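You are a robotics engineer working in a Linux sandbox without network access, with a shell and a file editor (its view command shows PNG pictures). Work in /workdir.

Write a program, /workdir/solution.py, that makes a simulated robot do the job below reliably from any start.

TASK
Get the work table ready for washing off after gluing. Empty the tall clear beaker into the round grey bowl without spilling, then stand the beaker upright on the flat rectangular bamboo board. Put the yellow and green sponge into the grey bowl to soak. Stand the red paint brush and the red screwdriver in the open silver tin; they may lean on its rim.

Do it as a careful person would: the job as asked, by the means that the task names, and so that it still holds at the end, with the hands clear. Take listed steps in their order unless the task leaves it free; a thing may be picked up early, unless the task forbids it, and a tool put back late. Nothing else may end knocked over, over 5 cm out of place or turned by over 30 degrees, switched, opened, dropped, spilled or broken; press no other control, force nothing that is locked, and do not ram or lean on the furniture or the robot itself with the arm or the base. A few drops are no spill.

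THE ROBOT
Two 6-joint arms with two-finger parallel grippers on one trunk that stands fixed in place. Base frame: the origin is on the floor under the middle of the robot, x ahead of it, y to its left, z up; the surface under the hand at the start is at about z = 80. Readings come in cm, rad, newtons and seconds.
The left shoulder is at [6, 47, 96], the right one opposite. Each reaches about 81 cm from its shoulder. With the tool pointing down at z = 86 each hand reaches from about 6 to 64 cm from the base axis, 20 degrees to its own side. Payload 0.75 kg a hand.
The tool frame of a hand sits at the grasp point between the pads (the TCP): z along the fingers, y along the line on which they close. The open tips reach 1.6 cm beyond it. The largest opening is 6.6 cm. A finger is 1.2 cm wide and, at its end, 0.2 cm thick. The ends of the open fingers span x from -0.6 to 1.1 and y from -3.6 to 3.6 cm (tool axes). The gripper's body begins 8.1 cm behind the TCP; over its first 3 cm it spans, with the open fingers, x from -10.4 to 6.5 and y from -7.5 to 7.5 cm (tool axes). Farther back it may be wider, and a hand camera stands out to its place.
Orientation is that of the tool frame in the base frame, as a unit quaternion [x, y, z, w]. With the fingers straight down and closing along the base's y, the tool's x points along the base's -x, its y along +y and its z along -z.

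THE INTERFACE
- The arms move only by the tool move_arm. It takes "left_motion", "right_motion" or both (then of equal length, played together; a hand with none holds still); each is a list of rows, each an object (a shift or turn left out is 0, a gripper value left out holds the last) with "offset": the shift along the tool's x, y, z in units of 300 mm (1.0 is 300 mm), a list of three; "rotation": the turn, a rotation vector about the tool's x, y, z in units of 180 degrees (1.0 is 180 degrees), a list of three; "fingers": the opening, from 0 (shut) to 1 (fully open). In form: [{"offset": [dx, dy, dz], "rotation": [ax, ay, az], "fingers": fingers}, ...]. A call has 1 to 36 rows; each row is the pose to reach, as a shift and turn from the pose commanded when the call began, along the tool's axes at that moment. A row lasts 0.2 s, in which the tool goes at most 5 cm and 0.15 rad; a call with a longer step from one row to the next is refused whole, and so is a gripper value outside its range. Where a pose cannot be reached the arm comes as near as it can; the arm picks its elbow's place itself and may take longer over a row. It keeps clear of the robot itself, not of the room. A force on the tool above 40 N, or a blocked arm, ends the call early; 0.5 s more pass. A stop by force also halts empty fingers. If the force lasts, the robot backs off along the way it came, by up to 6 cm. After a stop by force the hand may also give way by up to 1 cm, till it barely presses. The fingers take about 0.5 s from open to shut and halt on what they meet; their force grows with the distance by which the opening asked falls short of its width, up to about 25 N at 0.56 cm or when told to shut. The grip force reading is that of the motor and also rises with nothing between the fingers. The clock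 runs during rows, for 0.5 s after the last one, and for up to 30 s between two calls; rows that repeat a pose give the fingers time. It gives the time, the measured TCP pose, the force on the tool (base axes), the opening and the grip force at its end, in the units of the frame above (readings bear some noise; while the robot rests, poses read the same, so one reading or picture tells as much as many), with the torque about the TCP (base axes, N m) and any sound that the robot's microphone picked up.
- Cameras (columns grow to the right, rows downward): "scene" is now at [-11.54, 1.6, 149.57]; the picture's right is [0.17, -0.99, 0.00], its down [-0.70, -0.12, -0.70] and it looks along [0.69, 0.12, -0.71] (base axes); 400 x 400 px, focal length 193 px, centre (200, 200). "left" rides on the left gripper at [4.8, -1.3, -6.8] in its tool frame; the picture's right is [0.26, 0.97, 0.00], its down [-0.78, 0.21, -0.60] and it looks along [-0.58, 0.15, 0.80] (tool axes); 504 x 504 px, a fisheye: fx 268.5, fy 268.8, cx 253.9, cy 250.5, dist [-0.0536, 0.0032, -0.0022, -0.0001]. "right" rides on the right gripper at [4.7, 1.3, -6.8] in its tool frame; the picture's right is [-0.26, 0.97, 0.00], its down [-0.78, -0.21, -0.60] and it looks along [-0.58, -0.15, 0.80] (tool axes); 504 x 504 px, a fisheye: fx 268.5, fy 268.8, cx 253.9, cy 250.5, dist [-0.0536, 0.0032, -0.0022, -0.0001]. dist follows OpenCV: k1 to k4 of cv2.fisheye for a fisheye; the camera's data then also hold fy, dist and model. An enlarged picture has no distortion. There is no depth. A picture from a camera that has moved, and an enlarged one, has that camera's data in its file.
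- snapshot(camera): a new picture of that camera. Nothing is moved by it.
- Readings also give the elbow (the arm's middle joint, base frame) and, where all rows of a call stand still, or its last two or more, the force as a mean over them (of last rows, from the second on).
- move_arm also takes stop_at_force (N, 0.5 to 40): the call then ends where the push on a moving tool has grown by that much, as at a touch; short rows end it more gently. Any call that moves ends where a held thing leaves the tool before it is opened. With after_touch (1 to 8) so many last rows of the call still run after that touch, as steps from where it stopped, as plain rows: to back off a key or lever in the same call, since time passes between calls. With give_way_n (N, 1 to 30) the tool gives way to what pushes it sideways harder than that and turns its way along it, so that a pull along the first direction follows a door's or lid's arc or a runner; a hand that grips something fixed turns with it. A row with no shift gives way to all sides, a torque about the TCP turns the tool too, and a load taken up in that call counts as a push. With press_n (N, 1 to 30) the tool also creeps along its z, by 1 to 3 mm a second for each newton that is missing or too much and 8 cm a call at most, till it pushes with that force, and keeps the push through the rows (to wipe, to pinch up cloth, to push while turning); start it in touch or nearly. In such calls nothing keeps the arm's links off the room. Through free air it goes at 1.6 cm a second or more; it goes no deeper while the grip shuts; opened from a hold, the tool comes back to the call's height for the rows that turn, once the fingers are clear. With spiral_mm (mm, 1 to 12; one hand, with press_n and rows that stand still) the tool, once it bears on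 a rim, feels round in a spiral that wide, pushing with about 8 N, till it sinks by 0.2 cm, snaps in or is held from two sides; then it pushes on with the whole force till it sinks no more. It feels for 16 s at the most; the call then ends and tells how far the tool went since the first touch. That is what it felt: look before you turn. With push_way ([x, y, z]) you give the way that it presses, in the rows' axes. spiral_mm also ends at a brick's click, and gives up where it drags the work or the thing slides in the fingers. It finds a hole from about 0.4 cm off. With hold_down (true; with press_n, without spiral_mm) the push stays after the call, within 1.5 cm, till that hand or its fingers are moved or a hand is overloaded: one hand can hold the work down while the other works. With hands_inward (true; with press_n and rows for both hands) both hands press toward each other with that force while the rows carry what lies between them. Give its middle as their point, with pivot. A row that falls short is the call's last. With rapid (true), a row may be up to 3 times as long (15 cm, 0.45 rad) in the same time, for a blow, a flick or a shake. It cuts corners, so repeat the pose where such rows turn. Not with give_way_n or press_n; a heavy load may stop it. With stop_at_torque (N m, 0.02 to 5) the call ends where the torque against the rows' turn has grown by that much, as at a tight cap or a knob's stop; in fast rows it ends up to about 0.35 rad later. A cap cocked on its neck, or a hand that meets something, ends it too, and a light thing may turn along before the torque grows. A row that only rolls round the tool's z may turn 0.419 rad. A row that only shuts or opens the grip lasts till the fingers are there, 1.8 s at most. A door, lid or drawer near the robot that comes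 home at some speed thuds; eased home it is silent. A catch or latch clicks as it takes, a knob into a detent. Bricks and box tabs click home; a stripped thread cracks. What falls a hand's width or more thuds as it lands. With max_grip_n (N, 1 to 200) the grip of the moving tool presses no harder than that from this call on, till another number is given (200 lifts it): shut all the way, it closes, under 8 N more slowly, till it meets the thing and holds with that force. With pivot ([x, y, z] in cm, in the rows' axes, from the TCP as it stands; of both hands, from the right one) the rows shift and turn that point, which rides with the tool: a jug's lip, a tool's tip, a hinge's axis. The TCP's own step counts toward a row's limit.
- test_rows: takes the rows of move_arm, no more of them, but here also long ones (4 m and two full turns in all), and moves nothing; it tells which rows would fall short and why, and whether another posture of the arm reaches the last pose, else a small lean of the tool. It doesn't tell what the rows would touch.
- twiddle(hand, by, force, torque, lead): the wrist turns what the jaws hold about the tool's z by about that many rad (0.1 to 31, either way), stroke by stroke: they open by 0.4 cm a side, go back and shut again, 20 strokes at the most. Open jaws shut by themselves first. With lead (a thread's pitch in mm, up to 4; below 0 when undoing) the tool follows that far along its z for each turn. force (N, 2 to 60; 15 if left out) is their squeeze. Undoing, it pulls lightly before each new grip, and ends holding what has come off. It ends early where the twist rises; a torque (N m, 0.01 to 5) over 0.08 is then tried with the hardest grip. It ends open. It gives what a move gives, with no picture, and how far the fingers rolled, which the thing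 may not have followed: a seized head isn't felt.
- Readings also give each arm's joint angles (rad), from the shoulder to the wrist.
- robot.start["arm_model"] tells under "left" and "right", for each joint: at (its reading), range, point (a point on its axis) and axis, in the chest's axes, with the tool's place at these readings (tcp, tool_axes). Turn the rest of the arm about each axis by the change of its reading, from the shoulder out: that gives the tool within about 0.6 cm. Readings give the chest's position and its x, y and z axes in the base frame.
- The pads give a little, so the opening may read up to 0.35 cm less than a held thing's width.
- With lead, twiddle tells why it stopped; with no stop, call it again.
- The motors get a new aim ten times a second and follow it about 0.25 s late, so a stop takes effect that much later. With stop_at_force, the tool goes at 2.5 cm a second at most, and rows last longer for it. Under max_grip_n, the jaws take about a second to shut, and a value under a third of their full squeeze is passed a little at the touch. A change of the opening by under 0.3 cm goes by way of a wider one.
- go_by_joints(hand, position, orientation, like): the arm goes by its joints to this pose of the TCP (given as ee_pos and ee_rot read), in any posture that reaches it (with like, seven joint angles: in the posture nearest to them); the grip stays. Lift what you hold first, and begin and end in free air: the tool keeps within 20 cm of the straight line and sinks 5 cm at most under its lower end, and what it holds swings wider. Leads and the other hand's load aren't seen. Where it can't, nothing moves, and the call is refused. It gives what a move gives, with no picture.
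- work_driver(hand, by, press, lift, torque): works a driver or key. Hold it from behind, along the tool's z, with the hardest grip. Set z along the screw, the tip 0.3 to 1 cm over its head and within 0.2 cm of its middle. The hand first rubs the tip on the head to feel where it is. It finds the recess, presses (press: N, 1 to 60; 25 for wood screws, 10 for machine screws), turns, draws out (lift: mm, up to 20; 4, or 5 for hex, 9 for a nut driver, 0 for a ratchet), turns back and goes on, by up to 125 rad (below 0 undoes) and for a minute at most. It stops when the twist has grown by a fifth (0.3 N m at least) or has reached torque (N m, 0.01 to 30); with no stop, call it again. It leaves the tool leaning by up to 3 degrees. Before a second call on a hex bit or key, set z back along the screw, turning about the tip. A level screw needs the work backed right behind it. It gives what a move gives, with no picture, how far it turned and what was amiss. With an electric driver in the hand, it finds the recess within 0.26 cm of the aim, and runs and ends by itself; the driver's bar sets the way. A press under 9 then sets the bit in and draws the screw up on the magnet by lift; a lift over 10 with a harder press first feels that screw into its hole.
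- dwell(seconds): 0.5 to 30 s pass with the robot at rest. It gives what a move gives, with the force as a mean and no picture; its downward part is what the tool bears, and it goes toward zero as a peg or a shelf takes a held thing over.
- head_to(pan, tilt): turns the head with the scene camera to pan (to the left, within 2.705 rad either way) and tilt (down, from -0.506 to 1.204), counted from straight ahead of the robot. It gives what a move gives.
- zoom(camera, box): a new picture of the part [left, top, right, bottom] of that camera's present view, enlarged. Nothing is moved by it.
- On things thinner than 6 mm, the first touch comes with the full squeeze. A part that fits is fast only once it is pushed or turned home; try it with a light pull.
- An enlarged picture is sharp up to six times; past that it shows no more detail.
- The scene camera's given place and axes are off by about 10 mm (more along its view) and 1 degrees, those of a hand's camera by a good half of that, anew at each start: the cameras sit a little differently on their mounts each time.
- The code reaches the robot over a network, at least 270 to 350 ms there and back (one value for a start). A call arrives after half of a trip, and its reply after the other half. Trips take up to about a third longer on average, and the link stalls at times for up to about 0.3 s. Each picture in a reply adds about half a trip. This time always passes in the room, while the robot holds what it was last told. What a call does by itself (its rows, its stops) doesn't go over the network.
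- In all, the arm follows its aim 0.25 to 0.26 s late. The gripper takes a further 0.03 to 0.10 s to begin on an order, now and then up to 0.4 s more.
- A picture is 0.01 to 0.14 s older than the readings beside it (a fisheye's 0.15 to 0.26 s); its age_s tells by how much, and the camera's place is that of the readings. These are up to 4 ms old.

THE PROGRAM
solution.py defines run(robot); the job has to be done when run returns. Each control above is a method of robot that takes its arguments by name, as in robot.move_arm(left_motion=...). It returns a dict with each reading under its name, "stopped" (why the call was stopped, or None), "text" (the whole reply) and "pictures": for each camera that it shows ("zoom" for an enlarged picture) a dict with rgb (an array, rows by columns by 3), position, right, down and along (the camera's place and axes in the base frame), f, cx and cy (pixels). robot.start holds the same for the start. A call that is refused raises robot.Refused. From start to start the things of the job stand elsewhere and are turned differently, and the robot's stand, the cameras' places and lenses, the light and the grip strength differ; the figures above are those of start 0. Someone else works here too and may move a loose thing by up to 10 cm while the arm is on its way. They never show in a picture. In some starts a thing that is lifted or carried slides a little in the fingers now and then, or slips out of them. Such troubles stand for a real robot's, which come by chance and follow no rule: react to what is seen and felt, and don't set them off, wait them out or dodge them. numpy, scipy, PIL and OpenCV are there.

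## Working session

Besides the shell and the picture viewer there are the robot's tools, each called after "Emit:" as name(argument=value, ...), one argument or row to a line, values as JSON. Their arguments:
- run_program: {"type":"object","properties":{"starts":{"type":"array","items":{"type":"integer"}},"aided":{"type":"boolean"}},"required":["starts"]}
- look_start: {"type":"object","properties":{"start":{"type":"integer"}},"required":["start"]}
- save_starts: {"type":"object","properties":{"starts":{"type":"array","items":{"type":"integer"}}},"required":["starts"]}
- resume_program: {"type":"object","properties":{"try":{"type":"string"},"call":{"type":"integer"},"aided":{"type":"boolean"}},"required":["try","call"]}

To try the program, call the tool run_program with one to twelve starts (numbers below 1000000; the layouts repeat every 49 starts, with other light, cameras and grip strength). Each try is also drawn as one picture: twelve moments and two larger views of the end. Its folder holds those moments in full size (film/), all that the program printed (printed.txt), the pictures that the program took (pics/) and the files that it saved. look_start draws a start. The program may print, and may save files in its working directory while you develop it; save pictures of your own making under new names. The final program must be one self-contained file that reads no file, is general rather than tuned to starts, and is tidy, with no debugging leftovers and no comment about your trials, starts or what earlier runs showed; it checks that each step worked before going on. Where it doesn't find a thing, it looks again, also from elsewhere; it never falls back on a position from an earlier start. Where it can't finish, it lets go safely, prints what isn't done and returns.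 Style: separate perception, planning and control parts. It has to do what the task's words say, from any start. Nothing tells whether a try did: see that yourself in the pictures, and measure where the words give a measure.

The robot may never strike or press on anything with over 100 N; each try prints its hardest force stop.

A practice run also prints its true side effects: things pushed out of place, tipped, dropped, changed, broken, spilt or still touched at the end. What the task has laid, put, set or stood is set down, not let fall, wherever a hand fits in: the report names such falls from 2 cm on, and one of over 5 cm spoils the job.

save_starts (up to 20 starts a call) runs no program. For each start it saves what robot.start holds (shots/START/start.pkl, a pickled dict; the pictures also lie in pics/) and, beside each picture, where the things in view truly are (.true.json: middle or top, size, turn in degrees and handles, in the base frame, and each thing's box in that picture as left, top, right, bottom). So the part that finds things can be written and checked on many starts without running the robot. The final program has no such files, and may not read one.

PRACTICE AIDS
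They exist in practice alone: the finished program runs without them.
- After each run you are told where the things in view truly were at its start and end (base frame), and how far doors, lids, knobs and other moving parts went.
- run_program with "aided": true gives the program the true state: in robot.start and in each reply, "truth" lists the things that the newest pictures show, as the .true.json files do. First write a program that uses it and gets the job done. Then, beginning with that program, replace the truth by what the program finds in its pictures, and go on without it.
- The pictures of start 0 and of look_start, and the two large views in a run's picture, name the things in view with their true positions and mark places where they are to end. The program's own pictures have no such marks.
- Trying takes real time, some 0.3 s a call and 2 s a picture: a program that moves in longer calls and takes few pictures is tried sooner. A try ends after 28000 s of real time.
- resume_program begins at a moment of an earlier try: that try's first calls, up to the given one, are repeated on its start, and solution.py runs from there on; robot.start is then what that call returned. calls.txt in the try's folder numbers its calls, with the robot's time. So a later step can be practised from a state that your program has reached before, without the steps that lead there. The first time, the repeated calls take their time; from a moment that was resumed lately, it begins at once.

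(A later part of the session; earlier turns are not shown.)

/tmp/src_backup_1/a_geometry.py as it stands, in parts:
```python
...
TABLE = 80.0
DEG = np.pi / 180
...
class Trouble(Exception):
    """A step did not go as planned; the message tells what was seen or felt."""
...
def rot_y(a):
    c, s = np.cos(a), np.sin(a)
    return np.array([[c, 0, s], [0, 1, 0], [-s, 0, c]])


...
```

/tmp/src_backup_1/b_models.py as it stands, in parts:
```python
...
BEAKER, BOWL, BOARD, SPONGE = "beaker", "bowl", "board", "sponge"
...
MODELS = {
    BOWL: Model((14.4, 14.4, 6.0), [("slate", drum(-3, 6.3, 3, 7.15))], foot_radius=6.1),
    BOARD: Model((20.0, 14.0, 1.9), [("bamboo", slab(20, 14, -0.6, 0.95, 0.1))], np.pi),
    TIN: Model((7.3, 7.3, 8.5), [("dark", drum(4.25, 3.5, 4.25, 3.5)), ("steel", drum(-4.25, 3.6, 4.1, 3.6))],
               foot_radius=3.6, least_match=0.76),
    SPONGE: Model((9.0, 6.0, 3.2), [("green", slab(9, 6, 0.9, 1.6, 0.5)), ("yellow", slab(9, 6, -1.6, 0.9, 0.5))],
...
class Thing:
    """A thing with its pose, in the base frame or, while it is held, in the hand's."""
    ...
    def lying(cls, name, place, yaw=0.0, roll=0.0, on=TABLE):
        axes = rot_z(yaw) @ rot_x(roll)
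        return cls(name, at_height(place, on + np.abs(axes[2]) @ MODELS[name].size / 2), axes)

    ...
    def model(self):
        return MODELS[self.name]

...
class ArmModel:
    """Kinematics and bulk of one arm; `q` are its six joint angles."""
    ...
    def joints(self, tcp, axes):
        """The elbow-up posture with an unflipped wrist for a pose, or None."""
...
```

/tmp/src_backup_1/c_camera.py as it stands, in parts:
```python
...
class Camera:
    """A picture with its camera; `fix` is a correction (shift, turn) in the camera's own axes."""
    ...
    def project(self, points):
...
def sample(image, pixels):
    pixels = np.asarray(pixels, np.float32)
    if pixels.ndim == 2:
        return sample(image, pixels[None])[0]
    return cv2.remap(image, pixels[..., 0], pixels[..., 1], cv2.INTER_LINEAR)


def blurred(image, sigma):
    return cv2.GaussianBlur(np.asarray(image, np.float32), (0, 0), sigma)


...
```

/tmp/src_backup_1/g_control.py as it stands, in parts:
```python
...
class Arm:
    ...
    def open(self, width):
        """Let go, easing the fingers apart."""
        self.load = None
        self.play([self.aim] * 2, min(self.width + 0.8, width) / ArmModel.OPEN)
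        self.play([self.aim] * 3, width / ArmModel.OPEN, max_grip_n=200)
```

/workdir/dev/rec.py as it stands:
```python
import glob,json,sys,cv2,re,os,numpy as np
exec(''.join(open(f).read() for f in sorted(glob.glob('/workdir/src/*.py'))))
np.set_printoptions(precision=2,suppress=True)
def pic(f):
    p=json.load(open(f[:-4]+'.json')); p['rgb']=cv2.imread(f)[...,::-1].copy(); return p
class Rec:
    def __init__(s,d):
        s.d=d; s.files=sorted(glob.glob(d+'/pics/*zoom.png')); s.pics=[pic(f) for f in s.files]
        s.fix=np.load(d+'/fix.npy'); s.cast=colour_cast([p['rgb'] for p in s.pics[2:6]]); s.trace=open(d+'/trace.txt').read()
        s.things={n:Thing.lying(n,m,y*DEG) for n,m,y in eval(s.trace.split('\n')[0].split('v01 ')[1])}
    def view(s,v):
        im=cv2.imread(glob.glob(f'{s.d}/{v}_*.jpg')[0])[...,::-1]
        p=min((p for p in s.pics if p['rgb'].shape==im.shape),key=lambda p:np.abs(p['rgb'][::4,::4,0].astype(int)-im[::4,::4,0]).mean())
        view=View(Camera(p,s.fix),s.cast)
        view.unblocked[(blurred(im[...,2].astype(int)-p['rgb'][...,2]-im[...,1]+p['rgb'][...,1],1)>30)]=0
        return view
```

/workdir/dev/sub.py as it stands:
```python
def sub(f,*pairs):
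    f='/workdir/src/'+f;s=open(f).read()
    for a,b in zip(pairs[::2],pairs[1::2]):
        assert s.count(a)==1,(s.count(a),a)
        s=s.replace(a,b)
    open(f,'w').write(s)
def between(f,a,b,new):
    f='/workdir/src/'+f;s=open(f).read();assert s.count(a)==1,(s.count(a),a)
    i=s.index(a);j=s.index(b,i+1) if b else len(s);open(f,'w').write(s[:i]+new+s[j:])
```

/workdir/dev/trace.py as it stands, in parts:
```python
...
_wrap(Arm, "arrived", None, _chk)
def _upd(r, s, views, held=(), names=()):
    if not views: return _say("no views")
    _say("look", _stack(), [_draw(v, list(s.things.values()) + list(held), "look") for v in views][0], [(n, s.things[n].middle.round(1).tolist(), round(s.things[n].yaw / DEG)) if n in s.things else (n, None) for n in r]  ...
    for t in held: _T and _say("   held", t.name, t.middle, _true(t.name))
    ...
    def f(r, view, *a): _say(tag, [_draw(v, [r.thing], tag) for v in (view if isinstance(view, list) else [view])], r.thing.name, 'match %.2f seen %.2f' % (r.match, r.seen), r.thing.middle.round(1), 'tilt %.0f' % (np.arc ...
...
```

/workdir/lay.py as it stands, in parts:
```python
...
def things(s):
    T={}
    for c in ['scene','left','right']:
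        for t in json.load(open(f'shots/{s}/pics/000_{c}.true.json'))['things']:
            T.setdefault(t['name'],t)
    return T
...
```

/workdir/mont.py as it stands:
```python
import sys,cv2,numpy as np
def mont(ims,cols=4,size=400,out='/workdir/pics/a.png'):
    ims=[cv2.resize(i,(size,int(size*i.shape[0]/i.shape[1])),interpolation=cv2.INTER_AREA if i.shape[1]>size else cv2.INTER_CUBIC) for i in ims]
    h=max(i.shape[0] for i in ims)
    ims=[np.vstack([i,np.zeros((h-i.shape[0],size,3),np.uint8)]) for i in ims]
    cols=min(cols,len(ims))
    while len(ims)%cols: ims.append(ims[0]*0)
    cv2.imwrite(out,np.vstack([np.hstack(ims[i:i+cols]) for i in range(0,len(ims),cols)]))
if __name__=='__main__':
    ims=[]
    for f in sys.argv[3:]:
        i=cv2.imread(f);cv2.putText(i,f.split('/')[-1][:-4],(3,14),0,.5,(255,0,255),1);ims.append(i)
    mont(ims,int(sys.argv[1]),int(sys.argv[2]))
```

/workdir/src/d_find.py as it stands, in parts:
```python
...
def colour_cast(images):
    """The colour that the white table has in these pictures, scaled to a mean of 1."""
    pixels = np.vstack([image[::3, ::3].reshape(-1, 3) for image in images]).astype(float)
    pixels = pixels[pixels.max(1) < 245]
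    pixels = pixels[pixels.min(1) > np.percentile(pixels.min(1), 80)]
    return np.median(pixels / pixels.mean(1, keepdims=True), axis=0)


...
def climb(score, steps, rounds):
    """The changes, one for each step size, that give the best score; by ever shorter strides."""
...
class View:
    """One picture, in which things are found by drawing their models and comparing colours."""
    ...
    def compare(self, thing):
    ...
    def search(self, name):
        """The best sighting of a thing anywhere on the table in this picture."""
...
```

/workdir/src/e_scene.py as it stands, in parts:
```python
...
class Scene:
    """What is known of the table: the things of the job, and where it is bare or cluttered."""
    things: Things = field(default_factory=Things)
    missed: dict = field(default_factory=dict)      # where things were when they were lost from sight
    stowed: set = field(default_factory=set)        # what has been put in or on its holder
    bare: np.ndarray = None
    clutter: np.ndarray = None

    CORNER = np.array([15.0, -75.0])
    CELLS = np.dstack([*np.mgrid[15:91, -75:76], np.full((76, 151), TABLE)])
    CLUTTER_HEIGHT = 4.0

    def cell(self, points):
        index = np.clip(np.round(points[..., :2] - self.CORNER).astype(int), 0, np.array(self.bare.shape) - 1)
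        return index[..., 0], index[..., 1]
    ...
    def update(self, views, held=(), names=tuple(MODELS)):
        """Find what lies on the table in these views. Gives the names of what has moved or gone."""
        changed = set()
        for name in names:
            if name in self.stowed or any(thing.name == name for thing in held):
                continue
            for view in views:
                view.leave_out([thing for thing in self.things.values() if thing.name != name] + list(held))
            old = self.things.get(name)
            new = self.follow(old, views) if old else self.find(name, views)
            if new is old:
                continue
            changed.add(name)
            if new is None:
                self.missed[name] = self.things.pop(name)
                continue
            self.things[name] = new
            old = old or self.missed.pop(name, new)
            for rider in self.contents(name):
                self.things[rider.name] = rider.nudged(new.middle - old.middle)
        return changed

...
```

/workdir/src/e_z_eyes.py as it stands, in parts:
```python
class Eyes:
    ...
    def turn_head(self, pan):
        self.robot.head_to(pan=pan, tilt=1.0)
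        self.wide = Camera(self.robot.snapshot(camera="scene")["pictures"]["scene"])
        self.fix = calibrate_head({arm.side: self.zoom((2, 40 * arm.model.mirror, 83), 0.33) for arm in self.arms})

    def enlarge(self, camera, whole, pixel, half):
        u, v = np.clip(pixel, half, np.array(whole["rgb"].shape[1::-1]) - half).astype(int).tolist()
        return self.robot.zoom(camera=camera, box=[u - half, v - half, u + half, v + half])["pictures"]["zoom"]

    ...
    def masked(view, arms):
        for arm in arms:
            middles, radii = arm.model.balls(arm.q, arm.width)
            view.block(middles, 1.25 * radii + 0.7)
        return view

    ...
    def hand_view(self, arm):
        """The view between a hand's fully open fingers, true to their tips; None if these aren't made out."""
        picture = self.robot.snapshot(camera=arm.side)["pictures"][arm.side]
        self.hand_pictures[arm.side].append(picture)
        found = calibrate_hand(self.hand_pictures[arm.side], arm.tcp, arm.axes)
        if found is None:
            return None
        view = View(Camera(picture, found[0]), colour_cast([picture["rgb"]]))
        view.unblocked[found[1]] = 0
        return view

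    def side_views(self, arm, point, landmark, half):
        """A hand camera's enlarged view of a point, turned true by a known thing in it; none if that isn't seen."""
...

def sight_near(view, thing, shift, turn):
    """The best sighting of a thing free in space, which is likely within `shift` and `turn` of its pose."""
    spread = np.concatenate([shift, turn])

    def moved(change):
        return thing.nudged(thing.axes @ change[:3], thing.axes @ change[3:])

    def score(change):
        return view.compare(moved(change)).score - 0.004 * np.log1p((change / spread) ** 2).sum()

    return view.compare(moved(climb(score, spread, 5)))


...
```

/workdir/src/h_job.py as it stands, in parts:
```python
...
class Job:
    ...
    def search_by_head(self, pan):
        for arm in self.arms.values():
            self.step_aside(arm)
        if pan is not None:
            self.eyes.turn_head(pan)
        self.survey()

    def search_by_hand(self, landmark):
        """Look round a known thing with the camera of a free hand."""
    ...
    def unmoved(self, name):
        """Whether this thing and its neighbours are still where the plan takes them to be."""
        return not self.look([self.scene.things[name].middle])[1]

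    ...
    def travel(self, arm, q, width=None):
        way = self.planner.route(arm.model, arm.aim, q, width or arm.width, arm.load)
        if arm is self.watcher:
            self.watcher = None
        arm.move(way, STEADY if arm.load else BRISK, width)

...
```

```bash
cd /workdir; cat src/h_job.py
```

```text
# ======================================================================================
# The job
# ======================================================================================

class Job:
    TRIES = 5

    def __init__(self, robot):
        self.robot = robot
        self.arms = {side: Arm(robot, side) for side in ("left", "right")}
        self.eyes = Eyes(robot, list(self.arms.values()))
        self.scene = Scene()
        self.planner = Planner(self.scene, [arm.model for arm in self.arms.values()])
        self.watcher = None                     # the free arm, while its camera is aimed at the tin
        self.poured = False

    # ---- looking ----

    @property
    def held(self):
        return [arm.held for arm in self.arms.values() if arm.load]

    def look(self, points):
        """Look at these places and bring the scene up to date. Gives the views and what has moved."""
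        views = self.eyes.head_views(points)
        return views, self.scene.update(views, self.held)

    def survey(self):
        self.scene.map_table(self.look(Eyes.TILES)[0])

    def search_by_head(self, pan):
        for arm in self.arms.values():
            self.step_aside(arm)
        if pan is not None:
            self.eyes.turn_head(pan)
        self.survey()

    def search_by_hand(self, landmark):
        """Look round a known thing with the camera of a free hand."""
        arm = self.arms["left" if landmark.middle[1] > -5 else "right"]
        post = arm.load is None and self.planner.lookout(arm.model, landmark.middle, np.pi)
        if post:
            self.travel(arm, post.postures[0], ArmModel.OPEN)
            unknown = [name for name in MODELS if name not in self.scene.things]
            self.scene.update(self.eyes.side_views(arm, landmark.middle, landmark, 160), self.held, unknown)
            self.step_aside(arm)

    def need(self, *names):
        """See to it that these things are found: with the arms aside, the head turned, or a hand's camera."""
        pans, visited = [None, None, 0.12, -0.12, 0.0], set(self.scene.stowed)
        while missing := [name for name in names if name not in self.scene.things]:
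            landmarks = [name for name in MODELS if name in self.scene.things and name not in visited]
            if pans:
                self.search_by_head(pans.pop(0))
            elif landmarks:
                visited.add(landmarks[0])
                self.search_by_hand(self.scene.things[landmarks[0]])
            else:
                raise Trouble("not found: the " + " and the ".join(missing))

    def unmoved(self, name):
        """Whether this thing and its neighbours are still where the plan takes them to be."""
        return not self.look([self.scene.things[name].middle])[1]

    def stayed(self, thing):
        """Whether a thing at the hand is still in its place, but for a nudge."""
        self.look([thing.middle])
        return thing.name in self.scene.things and self.scene.things[thing.name].apart_from(thing) < 2.5

    def tin_views(self, name, height):
        """Views of a tool at the tin, from the head and from the watching hand."""
        tin = self.scene.things[TIN]
        views = self.eyes.head_views([tin.middle + height * UP], 0.18)
        if self.watcher:
            views += self.eyes.side_views(self.watcher, tin.middle + 8 * UP, tin, 115)
        for view in views:
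            view.leave_out([tool for tool in self.scene.contents(TIN) if tool.name != name], wall_of=tin)
        return views

    def in_place(self, name):
        """Whether a new picture shows a thing in or on its holder."""
        self.need(HOLDER[name])
        views, _ = self.look([self.scene.things[HOLDER[name]].middle])
        holder = self.scene.things.get(HOLDER[name])
        if holder is None:
            return False
        if name == BEAKER:
            return paling_by(views[0], self.scene.things[BEAKER], holder) > 0.12
        if name == SPONGE:
            return share_of_bowl(views[0], holder) > 0.45
        views[0].leave_out(self.scene.contents(TIN))
        tin = views[0].refine(holder, 3)
        if tin.seen > 0.5 and tin.thing.apart_from(holder) < 2:
            self.scene.things[TIN] = tin.thing
        seen = sight_in_tin(self.tin_views(name, 6), name, self.scene.things[TIN])
        self.scene.things[name] = seen.thing
        return seen.match > 0.45 and seen.seen > 0.15

    def confirm(self, name):
        """Check that a thing is where it was put, with the arms aside if it is not seen at once."""
        if self.in_place(name):
            return
        for arm in sorted(self.arms.values(), key=lambda arm: arm is self.watcher):
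            self.step_aside(arm)
            if self.in_place(name):
                return
        self.scene.stowed.remove(name)
        del self.scene.things[name]
        raise Trouble(f"the {name} is not seen at the {HOLDER[name]}")

    # ---- moving ----

    def other(self, arm):
        return self.arms["right" if arm.side == "left" else "left"]

    def travel(self, arm, q, width=None):
        way = self.planner.route(arm.model, arm.aim, q, width or arm.width, arm.load)
        if arm is self.watcher:
            self.watcher = None
        arm.move(way, STEADY if arm.load else BRISK, width)

    def step_aside(self, arm):
        """Take an arm out of the view of the table; a load keeps its slant."""
        if arm.load is None:
            goal = arm.rest
        else:
            tcp, axes = arm.model.pose(np.append(arm.rest[0], arm.aim[1:]))
            goal = arm.model.joints(arm.model.pose(arm.rest)[0] + at_height(ArmModel.HAND * axes[:, 2], 0), axes)
        if goal is not None and np.abs(goal - arm.aim).max() > 0.01:
            self.travel(arm, goal, None if arm.load else ArmModel.OPEN)

    def bring(self, arm, use, target):
        """Carry the load to the first posture of its plan, following the target if that is moved."""
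        for _ in range(self.TRIES):
            self.need(target)
            plan = use(arm.model, arm.load)
            if plan is None:
                raise Trouble(f"the {target} can't be reached with the {arm.load.name} as it is held")
            self.travel(arm, plan.postures[0])
            if self.unmoved(target):
                return plan
        raise Trouble(f"the {target} keeps moving")

    def take(self, name, use):
        """Get a thing into a hand in a way that suits `use`, bringing it elsewhere first if need be."""
        for _ in range(2 * self.TRIES):
            for arm in self.arms.values():
                if arm.load and use(arm.model, arm.load):
                    return arm
                if arm.load:
                    self.lay_down(arm, self.planner.onto_table(arm.model, arm.load, use))
            self.need(name, HOLDER[name], *[BOWL] * (not self.poured))
            plan = self.planner.fetch(self.scene.things[name], use)
            if plan is None:
                raise Trouble(f"there is no free grip on the {name}")
            (self.haul if plan.hauls else self.pick_up)(self.scene.things[name], plan)
        raise Trouble(f"the {name} keeps moving")

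    def haul(self, thing, plan):
        """Slide a thing nearer under the fingertips, and see where it has got to."""
        arm = self.arms[plan.arm.side]
        self.step_aside(self.other(arm))
        self.travel(arm, plan.postures[0], plan.width)
        if self.unmoved(thing.name):
            arm.move(plan.postures[1:], SLOW)
            arm.shift(9 * UP, STEADY)
            self.step_aside(arm)
            del self.scene.things[thing.name]
            self.survey()

    def pick_up(self, thing, plan):
        """Grip and lift a thing, unless something is seen to have moved on the way to it."""
        arm, name = self.arms[plan.arm.side], thing.name
        self.step_aside(self.other(arm))
        high = plan.above(HOVER[name])
        self.travel(arm, high[0], plan.width)
        if not self.unmoved(name):
            return
        if name == SPONGE:
            self.eyes.hand_view(arm)
        arm.move(high[1:], STEADY)
        there = self.unmoved(name) and (name != SPONGE or self.straddle(arm, thing, plan))
        thin = name in (BRUSH, DRIVER)
        if there:
            arm.shift((plan.goal[0][2] + 1.2 * thin - arm.aimed[0][2]) * UP)
        if not there or not (name == SPONGE or self.stayed(thing)):
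            arm.shift((plan.goal[0][2] + HOVER[name] - arm.aimed[0][2]) * UP)
            arm.move(high[::-1], STEADY)
            return
        if thin:
            arm.touch_down(2.4)
        self.scene.things.pop(name, None)
        arm.grip(plan.load)
        arm.shift(HOVER[name] * UP)
        arm.move(high[-2::-1], STEADY)

    def straddle(self, arm, thing, plan):
        """Get the fingertips past the edges of a thing that only just fits between them, if it is there.

        The hand comes down canted and to one side, and the lower finger nudges the thing on while the other sinks.
        """
        across = unit(np.cross(UP, plan.cant))
        along = np.cross(UP, across)
        planned = (thing.middle - plan.goal[0] - ArmModel.TIP * plan.goal[1][:, 2]) @ along
        arm.shift(NUDGE[0] * across, turn=plan.cant)
        for _ in range(3):
            view = self.eyes.hand_view(arm)
            if view is None:
                break
            seen = sight_near(view, view.refine(thing, 2).thing, [0.8, 0.8, 0.4], np.array([3, 3, 5]) * DEG)
            way = seen.thing.place(thing.axes.T @ UP * (thing.top - thing.middle[2])) - arm.tips
            aside, ahead = way @ across + NUDGE[0], way @ along - planned
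            askew = wrap(seen.thing.yaw + np.pi / 2 - bearing(arm.axes[:, 1]), np.pi)
            if seen.match < 0.35 or abs(aside) > 2 or abs(ahead) > 3 or abs(askew) > 20 * DEG:
                return False
            if abs(aside) < 0.25 and abs(ahead) < 0.8 and abs(askew) < 4 * DEG:
                break
            arm.shift(0.8 * (aside * across + ahead * along) - 0.05 * UP, turn=askew * UP)
        arm.shift((thing.top + 0.2 + 0.6 * abs(arm.axes[2, 0]) - arm.tips[2]) * UP)
        arm.shift((NUDGE[1] - NUDGE[0]) * across - 0.1 * UP, (0.25, 0.04))
        arm.shift((NUDGE[2] - NUDGE[1]) * across - 1.0 * UP, (0.25, 0.04), -plan.cant)
        return True

    def let_go(self, arm, plan, press, holder=None):
        """Lower the load by its plan till it rests (`press` cm beyond at most) and open."""
        standing = arm.load.in_room(*plan.goal).axes[2, 0] < -0.7
        nose = [arm.load.half[0] * standing, 0, 0]
        for q in [*plan.postures[1:-2:1 if standing else 2], plan.postures[-2]][0 if standing else 1:]:
            tcp, axes = arm.model.pose(q)
            drift = at_height(arm.load.in_room(tcp, axes).place(nose) - arm.held.place(nose), 0)
            arm.shift(drift * (np.linalg.norm(drift) > 0.2) + (tcp[2] - arm.aimed[0][2]) * UP)
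            if arm.lag > 0.9:
                break
        short = arm.tcp[2] - plan.goal[0][2]
        blocked = short > (4.5 if arm.load.name == BEAKER else 3.0)
        if blocked or (holder and not self.stayed(holder)):
            arm.move(plan.above(min(short + 0.5, 10))[::-1], SLOW)
            raise Trouble(f"the {arm.load.name} met something" if blocked else f"the {holder.name} was moved")
        arm.touch_down(short + press)
        if holder:
            self.scene.stow(arm.held)
        arm.open(plan.width)

    def lay_down(self, arm, plan):
        if plan is None:
            raise Trouble(f"there is no free place to lay the {arm.load.name} down")
        self.travel(arm, plan.postures[0])
        self.let_go(arm, plan, 1.2)
        arm.move(plan.postures[-2::-1], STEADY)
        self.step_aside(arm)
        self.survey()

    # ---- the steps ----

    def get_ready(self):
        for arm in self.arms.values():
            arm.jump(arm.rest)
        self.eyes.turn_head(0.0)
        self.survey()

    def empty_beaker(self):
        arm = self.take(BEAKER, self.planner.pour_and_stand)
        plan = self.bring(arm, self.planner.pour, BOWL)
        arm.move(plan.postures[1:3], SLOW)
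        if not self.unmoved(BOWL):
            arm.move(plan.postures[1::-1], SLOW)
            raise Trouble("the bowl was moved")
        arm.move(plan.postures[3:], POURING)
        arm.play([arm.aim] * 10)
        upended = arm.held.axes[2, 2] < -0.2
        arm.move(plan.postures[-2::-1], (1.0, 0.05))
        if not upended:
            raise Trouble("the beaker was not tipped far enough to run empty")
        self.poured = True

    def stand_beaker(self, name):
        arm = self.take(name, self.planner.onto_board)
        plan = self.bring(arm, self.planner.onto_board, BOARD)
        self.let_go(arm, plan, 1.2, self.scene.things[BOARD])
        arm.move(plan.postures[-2::-1], (1.0, 0.05))

    def soak_sponge(self, name):
        arm = self.take(name, self.planner.into_bowl)
        plan = self.bring(arm, self.planner.into_bowl, BOWL)
        self.let_go(arm, plan, 0.0, self.scene.things[BOWL])
        for _ in range(self.TRIES):
            arm.move(plan.postures[-2::-1], SLOW)
            if self.in_place(name):
                return
            arm.move(plan.postures[1:], SLOW)       # setting it down again frees it from a fingertip
        raise Trouble("the sponge does not stay in the bowl")

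    def stand_tool(self, name):
        arm = self.take(name, self.planner.into_tin)
        free = self.other(arm)
        self.bring(arm, self.planner.into_tin, TIN)
        post = self.planner.lookout(free.model, self.scene.things[TIN].middle + 8 * UP, bearing(arm.axes[:, 2]))
        if post:
            self.travel(free, post.postures[0], ArmModel.OPEN)
            self.watcher = free
        seen = sight_held(self.tin_views(name, 12), arm.load, arm.tcp, arm.axes)
        if seen.match > 0.5 and seen.seen > 0.3:
            arm.load = seen.thing.in_hand(arm.tcp, arm.axes)
        plan = self.bring(arm, self.planner.into_tin, TIN)
        self.let_go(arm, plan, 0.3, self.scene.things[TIN])
        arm.shift(-5 * unit(arm.axes[:, 2] - 0.3 * UP))
        arm.shift(10 * UP, STEADY)

    def put_away(self, name, handle):
        if name not in self.scene.stowed:
            handle(name)
        self.confirm(name)

    def look_over(self):
        for arm in self.arms.values():
            if arm is not self.watcher:
                self.step_aside(arm)
        for name in (BRUSH, SPONGE, BEAKER):
            if name not in self.scene.stowed:
                raise Trouble(f"the {name} has not stayed at the {HOLDER[name]}")
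            self.confirm(name)

    # ---- when a step fails ----

    def recover(self):
        """Get the hands up and free, and find out anew what lies where."""
        readings = self.robot.dwell(seconds=0.5)
        for arm in self.arms.values():
            arm.read(readings)
            if arm.empty and np.abs(arm.aim - arm.rest).max() > 0.01:
                if arm.load and self.scene.over_holder(arm.held) and self.poured:
                    self.scene.stow(arm.held)
                arm.open(GAPE[arm.load.name] if arm.load else min(arm.width + 2 * (arm.squeeze > 1), ArmModel.OPEN))
                arm.shift(np.clip(TABLE + 20 - arm.tcp[2], 0, 11) * UP, STEADY)
                self.step_aside(arm)
        if self.eyes.fix is not None:
            self.survey()

    def attempt(self, action):
        try:
            action()
            return True
        except (Trouble, self.robot.Refused) as trouble:
            print(f"Trouble: {trouble}.")
            return False

    def clear_hand(self, arm):
        if arm.load:
            self.lay_down(arm, self.planner.onto_table(arm.model, arm.load))
        self.step_aside(arm)

    def run(self):
        steps = [("look over the table", self.get_ready),
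                 ("empty the beaker into the bowl", self.empty_beaker),
                 ("stand the beaker on the board", lambda: self.put_away(BEAKER, self.stand_beaker)),
                 ("put the sponge into the bowl", lambda: self.put_away(SPONGE, self.soak_sponge)),
                 ("stand the paint brush in the tin", lambda: self.put_away(BRUSH, self.stand_tool)),
                 ("stand the screwdriver in the tin", lambda: self.put_away(DRIVER, self.stand_tool)),
                 ("see that everything has stayed in place", self.look_over)]
        tries = 0
        while steps and tries < self.TRIES:
            if self.attempt(steps[0][1]):
                steps, tries = steps[1:], 0
            else:
                tries += 1
                self.attempt(self.recover)
        for arm in self.arms.values():
            self.attempt(lambda: self.clear_hand(arm))
        print("Not done: " + "; ".join(title for title, _ in steps) + "." if steps else "The job is done.")


def run(robot):
    Job(robot).run()
```

```bash
cd /workdir; cut -c1-220 runs/042_start312/trace.txt | grep -v "^ *[0-9.]* *move" | head -90
```

```text
look look<survey<get_ready v01 [('sponge', [40.6, 4.5, 81.6], 47), ('paint brush', [36.3, -4.9, 80.6], -3), ('tin', [52.8, -11.4, 84.2], 0), ('screwdriver', [45.9, -25.7, 81.1], 101)]
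look look<survey<search_by_head v05 [('board', [66.8, -9.9, 81.0], 106)]
look look<survey<search_by_head v09 
look look<survey<search_by_head v13 
look look<survey<search_by_head v17 
look look<survey<search_by_head v21 
  m r 39.0 move<travel<search_by_hand [ 45.7 -27.6 104.1] err [ 0.01 -0.13 -0.25] F [2. 1. 7.] w 6.6 0.1 sp 38.8   
no views
  m r 43.4 move<travel<step_aside [ 24. -40. 114.] err [0.06 0.02 0.1 ] F [  1.  -1. -10.] w 6.6 0.0 sp 42.7   
  m r 46.4 move<travel<search_by_hand [ 31.8 -29.1 107.4] err [-0.19  0.02  0.09] F [8. 5. 7.] w 6.6 0.0 sp 31.9   
look search_by_hand<need<take v25 [('beaker', [35.9, 18.6, 86.0], 0), ('bowl', [55.6, 27.0, 83.0], 0)]
  m r 49.9 move<travel<step_aside [ 24. -40. 114.] err [0.21 0.18 0.03] F [ -7.  -2. -10.] w 6.6 0.0 sp 42.8   
TROUBLE there is no free grip on the beaker
look look<survey<recover v26 
TROUBLE there is no free grip on the beaker
look look<survey<recover v30 
TROUBLE there is no free grip on the beaker
look look<survey<recover v34 
TROUBLE there is no free grip on the beaker
look look<survey<recover v38 
TROUBLE there is no free grip on the beaker
look look<survey<recover v42 
cpu 63
```

```bash
cd /workdir; python3 -c "
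import json
for t in json.load(open('shots/312/pics/000_scene.true.json')): print(t)
" | cut -c1-200; ls shots/312/pics; python3 mont.py 3 420 runs/042_start312/v0[5-8]* runs/042_start312/v25*
```

```text
time_s
things
000_left.json
000_left.png
000_left.true.json
000_right.json
000_right.png
000_right.true.json
000_scene.json
000_scene.png
000_scene.true.json
```

View /workdir/pics/a.png

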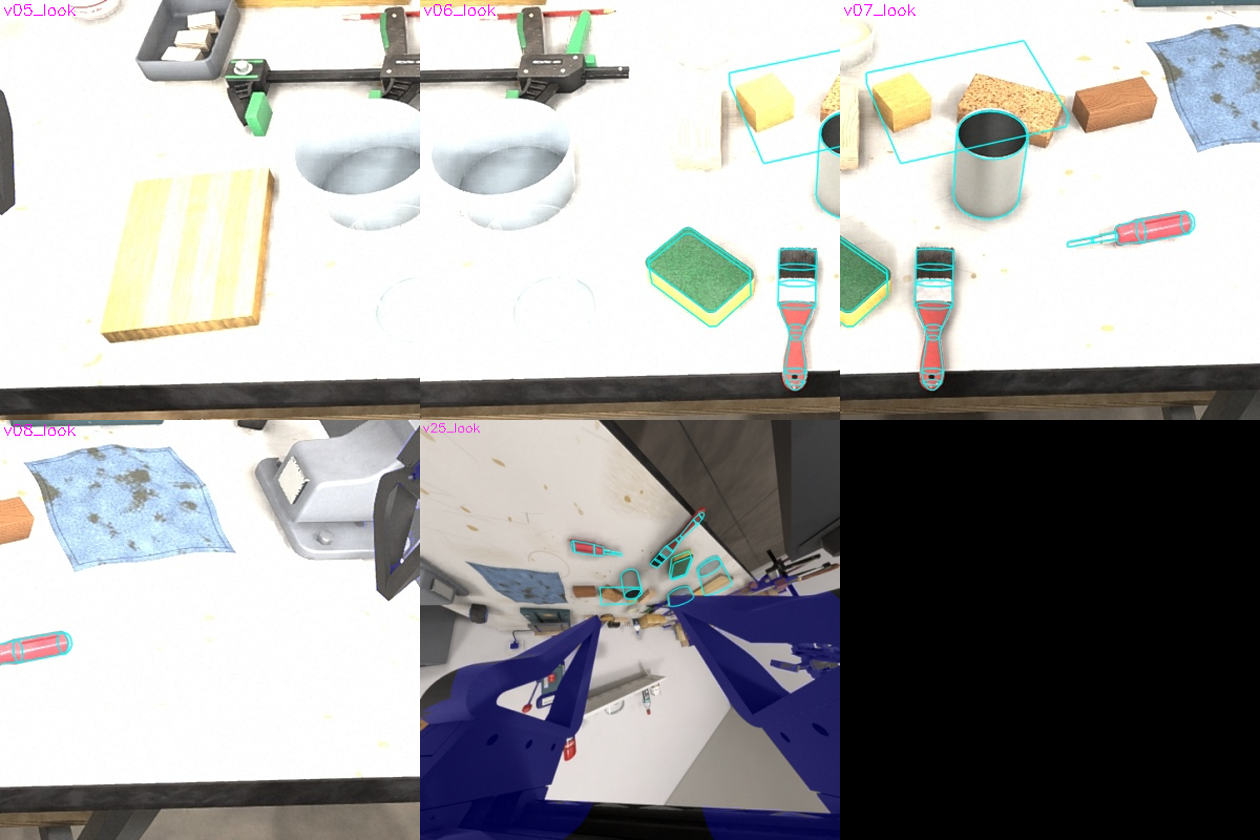

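```bash
cd /workdir; python3 -c "
import json
for t in json.load(open('shots/312/pics/000_scene.true.json'))['things']: print(t)
" | cut -c1-160 | grep -i "beaker\|bowl\|bamboo\|sponge\|tin\|brush\|screwd"; ls runs/042_start312/pics | grep png | sed -n 30,50p; grep -n zoom runs/042_start312/calls.txt | grep -v scene | cut -c1-200; diff -r /tmp/src_backup_1 src
```

```text
{'name': 'tall plastic beaker', 'centre': [36.3, 18.2, 86.0], 'size': [9.2, 9.0, 12.0], 'yaw': -107.0, 'tilt': 0, 'foot_top_z': [80.0, 92.0], 'box': [163, 226, 
{'name': 'grey water bowl', 'centre': [55.0, 25.0, 83.0], 'size': [14.4, 14.0, 6.0], 'yaw': -90.0, 'tilt': 0, 'foot_top_z': [80.0, 86.0], 'box': [157, 201, 186,
{'name': 'bamboo panel', 'centre': [45.7, 42.4, 80.9], 'size': [20.0, 14.0, 1.9], 'yaw': 7.0, 'tilt': 0, 'foot_top_z': [80.0, 81.9], 'box': [111, 212, 152, 246]
{'name': 'sponge', 'centre': [40.6, 4.5, 81.6], 'corners': [[45.8, 5.7, 82.9], [41.5, 9.8, 80.3], [35.4, 3.3, 80.3], [39.8, -0.8, 81.7]], 'top_z': 83.2, 'box': 
{'name': 'paint brush', 'centre': [36.5, -4.9, 80.6], 'size': [16.5, 3.8, 1.2], 'yaw': -4.0, 'tilt': 0, 'foot_top_z': [80.0, 81.2], 'handles': [[31.7, -4.6, 80.
{'name': 'brush tin', 'centre': [53.0, -11.4, 84.2], 'size': [7.4, 7.4, 8.5], 'yaw': -116.0, 'tilt': 0, 'foot_top_z': [80.0, 88.5], 'box': [236, 212, 253, 235]}
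{'name': 'red screwdriver', 'centre': [45.8, -25.5, 81.1], 'size': [13.5, 2.3, 2.2], 'yaw': 102.0, 'tilt': 0, 'foot_top_z': [80.0, 82.2], 'box': [261, 239, 291,
036_zoom.png
037_zoom.png
038_zoom.png
041_scene.png
042_zoom.png
043_zoom.png
044_zoom.png
045_zoom.png
046_zoom.png
047_zoom.png
050_zoom.png
054_zoom.png
058_zoom.png
059_zoom.png
060_zoom.png
061_zoom.png
064_zoom.png
065_zoom.png
066_zoom.png
067_zoom.png
070_zoom.png
5:5 6.7 s zoom
6:6 7.2 s zoom
7:7 7.8 s zoom
8:8 8.3 s zoom
9:9 8.9 s zoom
10:10 9.4 s zoom
11:11 10.8 s zoom
12:12 11.3 s zoom
13:13 11.8 s zoom
14:14 12.3 s zoom
15:15 13.9 s zoom
16:16 14.5 s zoom
17:17 15.0 s zoom
18:18 15.5 s zoom
21:21 19.0 s zoom
22:22 19.5 s zoom
23:23 20.1 s zoom
24:24 20.6 s zoom
25:25 21.1 s zoom
26:26 21.6 s zoom
29:29 25.1 s zoom
30:30 25.7 s zoom
31:31 26.3 s zoom
32:32 26.8 s zoom
33:33 27.3 s zoom
34:34 27.9 s zoom
37:37 31.4 s zoom
38:38 32.0 s zoom
39:39 32.6 s zoom
40:40 33.2 s zoom
41:41 33.7 s zoom
42:42 34.3 s zoom
44:44 39.4 s zoom
47:47 46.7 s zoom
50:50 62.3 s zoom
51:51 62.9 s zoom
52:52 63.4 s zoom
53:53 63.9 s zoom
55:55 77.2 s zoom
56:56 77.8 s zoom
57:57 78.3 s zoom
58:58 78.8 s zoom
60:60 92.4 s zoom
61:61 92.9 s zoom
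62:62 93.4 s zoom
63:63 94.0 s zoom
65:65 106.7 s zoom
66:66 107.3 s zoom
67:67 107.9 s zoom
68:68 108.5 s zoom
70:70 121.2 s zoom
71:71 121.7 s zoom
72:72 122.2 s zoom
73:73 122.8 s zoom
diff -r /tmp/src_backup_1/d_find.py src/d_find.py
37c37
<         "sodden": ramp(light, 0.42, 0.34),
---
>         "sodden": ramp(yellow - red, 0.04, 0.08),
42a43
>         "glare": blurred(np.median(rgb, axis=2), 0.7) > 252,
141a143,144
>             if colour in ("water", "slate", "bamboo"):
>                 inside &= self.colours["glare"][window] == 0
diff -r /tmp/src_backup_1/e_scene.py src/e_scene.py
67c67
<     def update(self, views, held=()):
---
>     def update(self, views, held=(), names=tuple(MODELS)):
70c70
<         for name in MODELS:
---
>         for name in names:
90a91,92
>         if not views or (name == BEAKER and BOWL not in self.things):       # the bowl can pass for water
>             return None
diff -r /tmp/src_backup_1/e_z_eyes.py src/e_z_eyes.py
14,15c14,15
<     def turn_head(self, pan, tilt):
<         self.robot.head_to(pan=pan, tilt=tilt)
---
>     def turn_head(self, pan):
>         self.robot.head_to(pan=pan, tilt=1.0)
50c50
<     def side_views(self, arm, point, landmark):
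---
>     def side_views(self, arm, point, landmark, half):
55c55
<         picture = self.enlarge(arm.side, mount, pixel, 115)
---
>         picture = self.enlarge(arm.side, mount, pixel, half)
129,130c129
<     sponge = np.max([view.colours[colour] for colour in ("green", "yellow", "sodden")], axis=0)
<     return (sponge * middle).sum() / (np.count_nonzero(middle) + 1)
---
>     return (view.colours["sodden"] * middle).sum() / (np.count_nonzero(middle) + 1)
diff -r /tmp/src_backup_1/h_job.py src/h_job.py
20a21,24
>     @property
>     def held(self):
>         return [arm.held for arm in self.arms.values() if arm.load]
> 
24c28
<         return views, self.scene.update(views, [arm.held for arm in self.arms.values() if arm.load])
---
>         return views, self.scene.update(views, self.held)
28a33,49
>     def search_by_head(self, pan):
>         for arm in self.arms.values():
>             self.step_aside(arm)
>         if pan is not None:
>             self.eyes.turn_head(pan)
>         self.survey()
> 
>     def search_by_hand(self, landmark):
>         """Look round a known thing with the camera of a free hand."""
>         arm = self.arms["left" if landmark.middle[1] > -5 else "right"]
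>         post = arm.load is None and self.planner.lookout(arm.model, landmark.middle, np.pi)
>         if post:
>             self.travel(arm, post.postures[0], ArmModel.OPEN)
>             unknown = [name for name in MODELS if name not in self.scene.things]
>             self.scene.update(self.eyes.side_views(arm, landmark.middle, landmark, 160), self.held, unknown)
>             self.step_aside(arm)
> 
30,41c51,61
<         """See to it that these things are found, looking again with the arms aside and the head turned."""
<         for head in (None, None, (0.12, 0.95), (-0.12, 0.95), (0.0, 1.0)):
<             if all(name in self.scene.things for name in names):
<                 return
<             for arm in self.arms.values():
<                 self.step_aside(arm)
<             if head:
<                 self.eyes.turn_head(*head)
<             self.survey()
<         missing = [name for name in names if name not in self.scene.things]
<         if missing:
<             raise Trouble("not found: the " + " and the ".join(missing))
---
>         """See to it that these things are found: with the arms aside, the head turned, or a hand's camera."""
>         pans, visited = [None, None, 0.12, -0.12, 0.0], set(self.scene.stowed)
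>         while missing := [name for name in names if name not in self.scene.things]:
>             landmarks = [name for name in MODELS if name in self.scene.things and name not in visited]
>             if pans:
>                 self.search_by_head(pans.pop(0))
>             elif landmarks:
>                 visited.add(landmarks[0])
>                 self.search_by_hand(self.scene.things[landmarks[0]])
>             else:
>                 raise Trouble("not found: the " + " and the ".join(missing))
57c77
<             views += self.eyes.side_views(self.watcher, tin.middle + 8 * UP, tin)
---
>             views += self.eyes.side_views(self.watcher, tin.middle + 8 * UP, tin, 115)
174d193
<         arm.grip(plan.load)
175a195
>         arm.grip(plan.load)
240c260
<         self.eyes.turn_head(0.0, 1.0)
---
>         self.eyes.turn_head(0.0)
```

```bash
cd /workdir; cat > dev/t20.py <<'EOF'
from rec import *
r=Rec('../runs/042_start312'); print(r.cast)
tr={BOWL:Thing.lying(BOWL,(55,25)),BOARD:Thing.lying(BOARD,(45.7,42.4),7*DEG),BEAKER:Thing.lying(BEAKER,(36.3,18.2))}
ims=[]
for v in ('v05','v06'):
    view=r.view(v)
    for n,t in tr.items():
        s=view.compare(t); f=view.search(n); print(v,n,'true %.2f %.2f'%(s.match,s.seen),'found %.2f %.2f'%(f.match,f.seen),f.thing and f.thing.middle)
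    for n,p in (('board',(45,42,81.9)),('board',(45,44,81.9)),('board',(45,40,81.9)),('bowl',(55,25,81)),('bowl',(61,25,84)),('bowl',(48.5,25,83)),('water',(36.3,18.2,82)),('table',(40,30,80))):
        print(n, sample(blurred(view.camera.rgb,1.5),view.camera.project([p]))[0])
    ims.append(np.hstack([view.camera.rgb[...,::-1]]+[cv2.cvtColor((view.colours[c]*255).astype(np.uint8),cv2.COLOR_GRAY2BGR) for c in ('slate','bamboo','glare')]))
cv2.imwrite('../pics/a.png',cv2.resize(np.vstack(ims),None,fx=0.6,fy=0.6,interpolation=cv2.INTER_AREA))
p=pic('../runs/042_start312/pics/054_zoom.png'); print({k:(v if k!='rgb' else v.shape) for k,v in p.items()})
EOF
cd dev; python3 t20.py
```

```text
[1. 1. 1.]
v05 bowl true 0.57 0.50 found 0.63 0.46 [56.36 26.76 83.  ]
v05 board true 0.92 0.13 found 0.83 0.04 [47.94 45.62 80.95]
v05 beaker true 0.09 0.03 found 0.52 0.91 [56.71 23.98 86.  ]
board [254.26 254.14 213.3 ]
board [254.6  254.42 244.4 ]
board [253.67 254.09 233.45]
bowl [208.38 220.98 226.94]
bowl [254.08 253.75 254.09]
bowl [253.61 254.12 254.47]
water [254.23 254.05 254.05]
table [254.63 254.51 254.57]
v06 bowl true 0.53 0.54 found 0.60 0.47 [56.5  26.25 83.  ]
v06 board true 0.00 0.00 found 0.00 0.00 None
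v06 beaker true 0.11 0.04 found 0.51 0.90 [56.71 23.81 86.  ]
board [0. 0. 0.]
board [0. 0. 0.]
board [0. 0. 0.]
bowl [213.24 226.34 231.99]
bowl [254.03 254.04 254.28]
bowl [254.5  254.49 254.62]
water [254.24 254.1  254.3 ]
table [254.59 254.27 254.53]
{'position': [24.51, -33.36, 109.24], 'right': [-0.4811, 0.8593, 0.1733], 'down': [0.2699, -0.0429, 0.962], 'along': [0.8341, 0.5096, -0.2112], 'f': 117.5, 'cx': 251.8, 'cy': 251.8, 'age_s': 0.235, 'rgb': (504, 504, 3)}
```

View /workdir/pics/a.png

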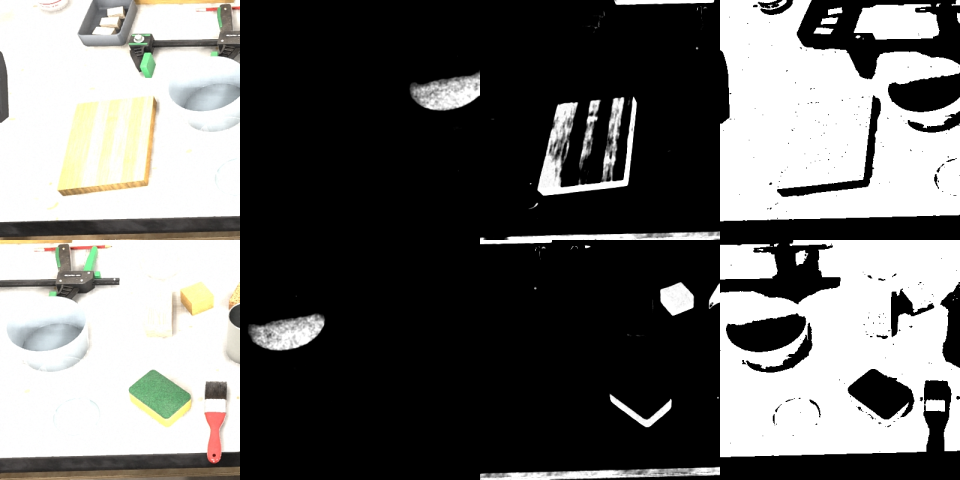

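```bash
cd /workdir; cp -r src /tmp/src_backup_2; cd dev && python3 - <<'EOF'
from sub import *
sub('d_find.py','''        "glare": blurred(np.median(rgb, axis=2), 0.7) > 252,
''','','''            if colour in ("water", "slate", "bamboo"):
                inside &= self.colours["glare"][window] == 0
''','')
between('e_z_eyes.py','    def side_views(','def sight_near(','''    def side_views(self, arm, point, landmark):
        """A hand camera's enlarged view of a point near a known thing."""
        mount = self.hand_pictures[arm.side][0]
        tcp, axes = self.first_pose[arm.side]
        pixel = Camera(mount).project(tcp + axes @ arm.axes.T @ (point - arm.tcp))
        return self.trued(arm, self.enlarge(arm.side, mount, pixel, 115), [landmark])

    def wide_views(self, arm, landmarks):
        """All that a hand's camera sees of the table."""
        return self.trued(arm, self.snapshot(arm.side), landmarks)

    def trued(self, arm, picture, landmarks):
        """The view in a hand camera's picture, turned true by known things; no view if none of them is seen."""
        view = self.masked(View(Camera(picture), colour_cast([picture["rgb"]])), [arm])

        def score(change):
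            view.camera = Camera(picture, np.array([0, 0, *change]))
            return sum(view.compare(landmark).score for landmark in landmarks)

        start = max((np.array([0, x, y, 0]) * DEG for x, y in product(np.arange(-9, 10, 1.5), repeat=2)), key=score)
        if score(start + climb(lambda change: score(start + change), [0.8, DEG, DEG, 3 * DEG], 5)) < 0.6:
            return []
        return [self.masked(view, [other for other in self.arms if other is not arm])]


''')
sub('e_z_eyes.py','''    def turn_head(self, pan):''','''    def snapshot(self, camera):
        return self.robot.snapshot(camera=camera)["pictures"][camera]

    def turn_head(self, pan):''','''Camera(self.robot.snapshot(camera="scene")["pictures"]["scene"])''','''Camera(self.snapshot("scene"))''',
'''self.robot.snapshot(camera=arm.side)["pictures"][arm.side]''','self.snapshot(arm.side)')
sub('e_scene.py','''    stowed: set = field(default_factory=set)        # what has been put in or on its holder
''','''    stowed: set = field(default_factory=set)        # what has been put in or on its holder
    faint: set = field(default_factory=set)         # what a hand's camera made out, but not the head's
''','''    def update(self, views, held=(), names=tuple(MODELS)):
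        """Find what lies on the table in these views. Gives the names of what has moved or gone."""
        changed = set()
        for name in names:
            if name in self.stowed or any(thing.name == name for thing in held):
                continue
''','''    def update(self, views, held, by_hand=False):
        """Find what lies on the table in these views. Gives the names of what has moved or gone."""
        changed = set()
        for name in MODELS:
            old = self.things.get(name)
            if name in self.stowed | {thing.name for thing in held} or (old and (by_hand or name in self.faint)):
                continue
''','''            old = self.things.get(name)
            new = self.follow''','''            new = self.follow''','''            self.things[name] = new
            old = old or''','''            self.things[name] = new
            (self.faint.add if by_hand else self.faint.discard)(name)
            old = old or''')
between('h_job.py','    def search_by_hand(','    def unmoved(','''    def search_by_hand(self, y):
        """Look down on a part of the table with the camera of a free hand."""
        arm, point = self.arms["left" if y > 0 else "right"], np.array([34.0, y, TABLE + 32])
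        if arm.load is None:
            self.travel(arm, arm.model.joints(point, rot_y(np.pi + 10 * DEG)), ArmModel.OPEN)
            self.scene.update(self.eyes.wide_views(arm, self.scene.things.values()), self.held, by_hand=True)
            self.search_by_head(None)

    def need(self, *names):
        """See to it that these things are found: with the arms aside, the head turned, or a hand's camera."""
        searches = ([(self.search_by_head, pan) for pan in (None, None, 0.12, -0.12, 0.0)]
                    + [(self.search_by_hand, y) for y in (15, -15, 35, -35)])
        while missing := [name for name in names if name not in self.scene.things]:
            if not searches:
                raise Trouble("not found: the " + " and the ".join(missing))
            search, where = searches.pop(0)
            search(where)

''')
EOF
cd ..; sed -i 's/def _upd(r, s, views, held=(), names=()):/def _upd(r, s, views, held=(), by_hand=0):/' dev/trace.py; ./build.sh; cd dev; python3 - <<'EOF'
from rec import *
for y in (15,-15,35,-35):
    a=ArmModel('left' if y>0 else 'right'); print(a.joints(np.array([34.,y,112]),rot_y(np.pi+10*DEG)))
EOF
sed -n 60,100p ../src/e_scene.py
```

```text
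1827 solution.py
[0.79 0.38 0.86 0.14 2.03 0.85]
[0.79 0.38 0.86 0.14 2.03 0.85]
[ 0.36 -0.06  1.45  0.07  1.91  0.38]
[ 0.36 -0.06  1.45  0.07  1.91  0.38]
            pixels = view.camera.project(self.CELLS)
            seen, table = sample(view.counted, pixels) > 0, sample(view.colours["table"], pixels) > 0.5
            bare |= seen & table
            clutter |= seen & ~table
        block = np.ones((3, 3), np.uint8)
        self.bare = cv2.erode(cv2.morphologyEx(bare.view(np.uint8), cv2.MORPH_CLOSE, block), block) > 0
        self.clutter = cv2.dilate(cv2.morphologyEx((clutter & ~bare).view(np.uint8), cv2.MORPH_OPEN, block), block) > 0

    def update(self, views, held, by_hand=False):
        """Find what lies on the table in these views. Gives the names of what has moved or gone."""
        changed = set()
        for name in MODELS:
            old = self.things.get(name)
            if name in self.stowed | {thing.name for thing in held} or (old and (by_hand or name in self.faint)):
                continue
            for view in views:
                view.leave_out([thing for thing in self.things.values() if thing.name != name] + list(held))
            new = self.follow(old, views) if old else self.find(name, views)
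            if new is old:
                continue
            changed.add(name)
            if new is None:
                self.missed[name] = self.things.pop(name)
                continue
            self.things[name] = new
            (self.faint.add if by_hand else self.faint.discard)(name)
            old = old or self.missed.pop(name, new)
            for rider in self.contents(name):
                self.things[rider.name] = rider.nudged(new.middle - old.middle)
        return changed

    def find(self, name, views):
        """The pose of a thing that the views show clearly, or well enough where it was missed; else None."""
        if not views or (name == BEAKER and BOWL not in self.things):       # the bowl can pass for water
            return None
        found = max((view.search(name) for view in views), key=lambda sighting: sighting.score)
        back = (name in self.missed and found.seen > 0.6 and found.match > MODELS[name].least_match - 0.15
                and found.thing.apart_from(self.missed[name]) < 2)
        return found.thing if found.sure or back else None

    @staticmethod
```

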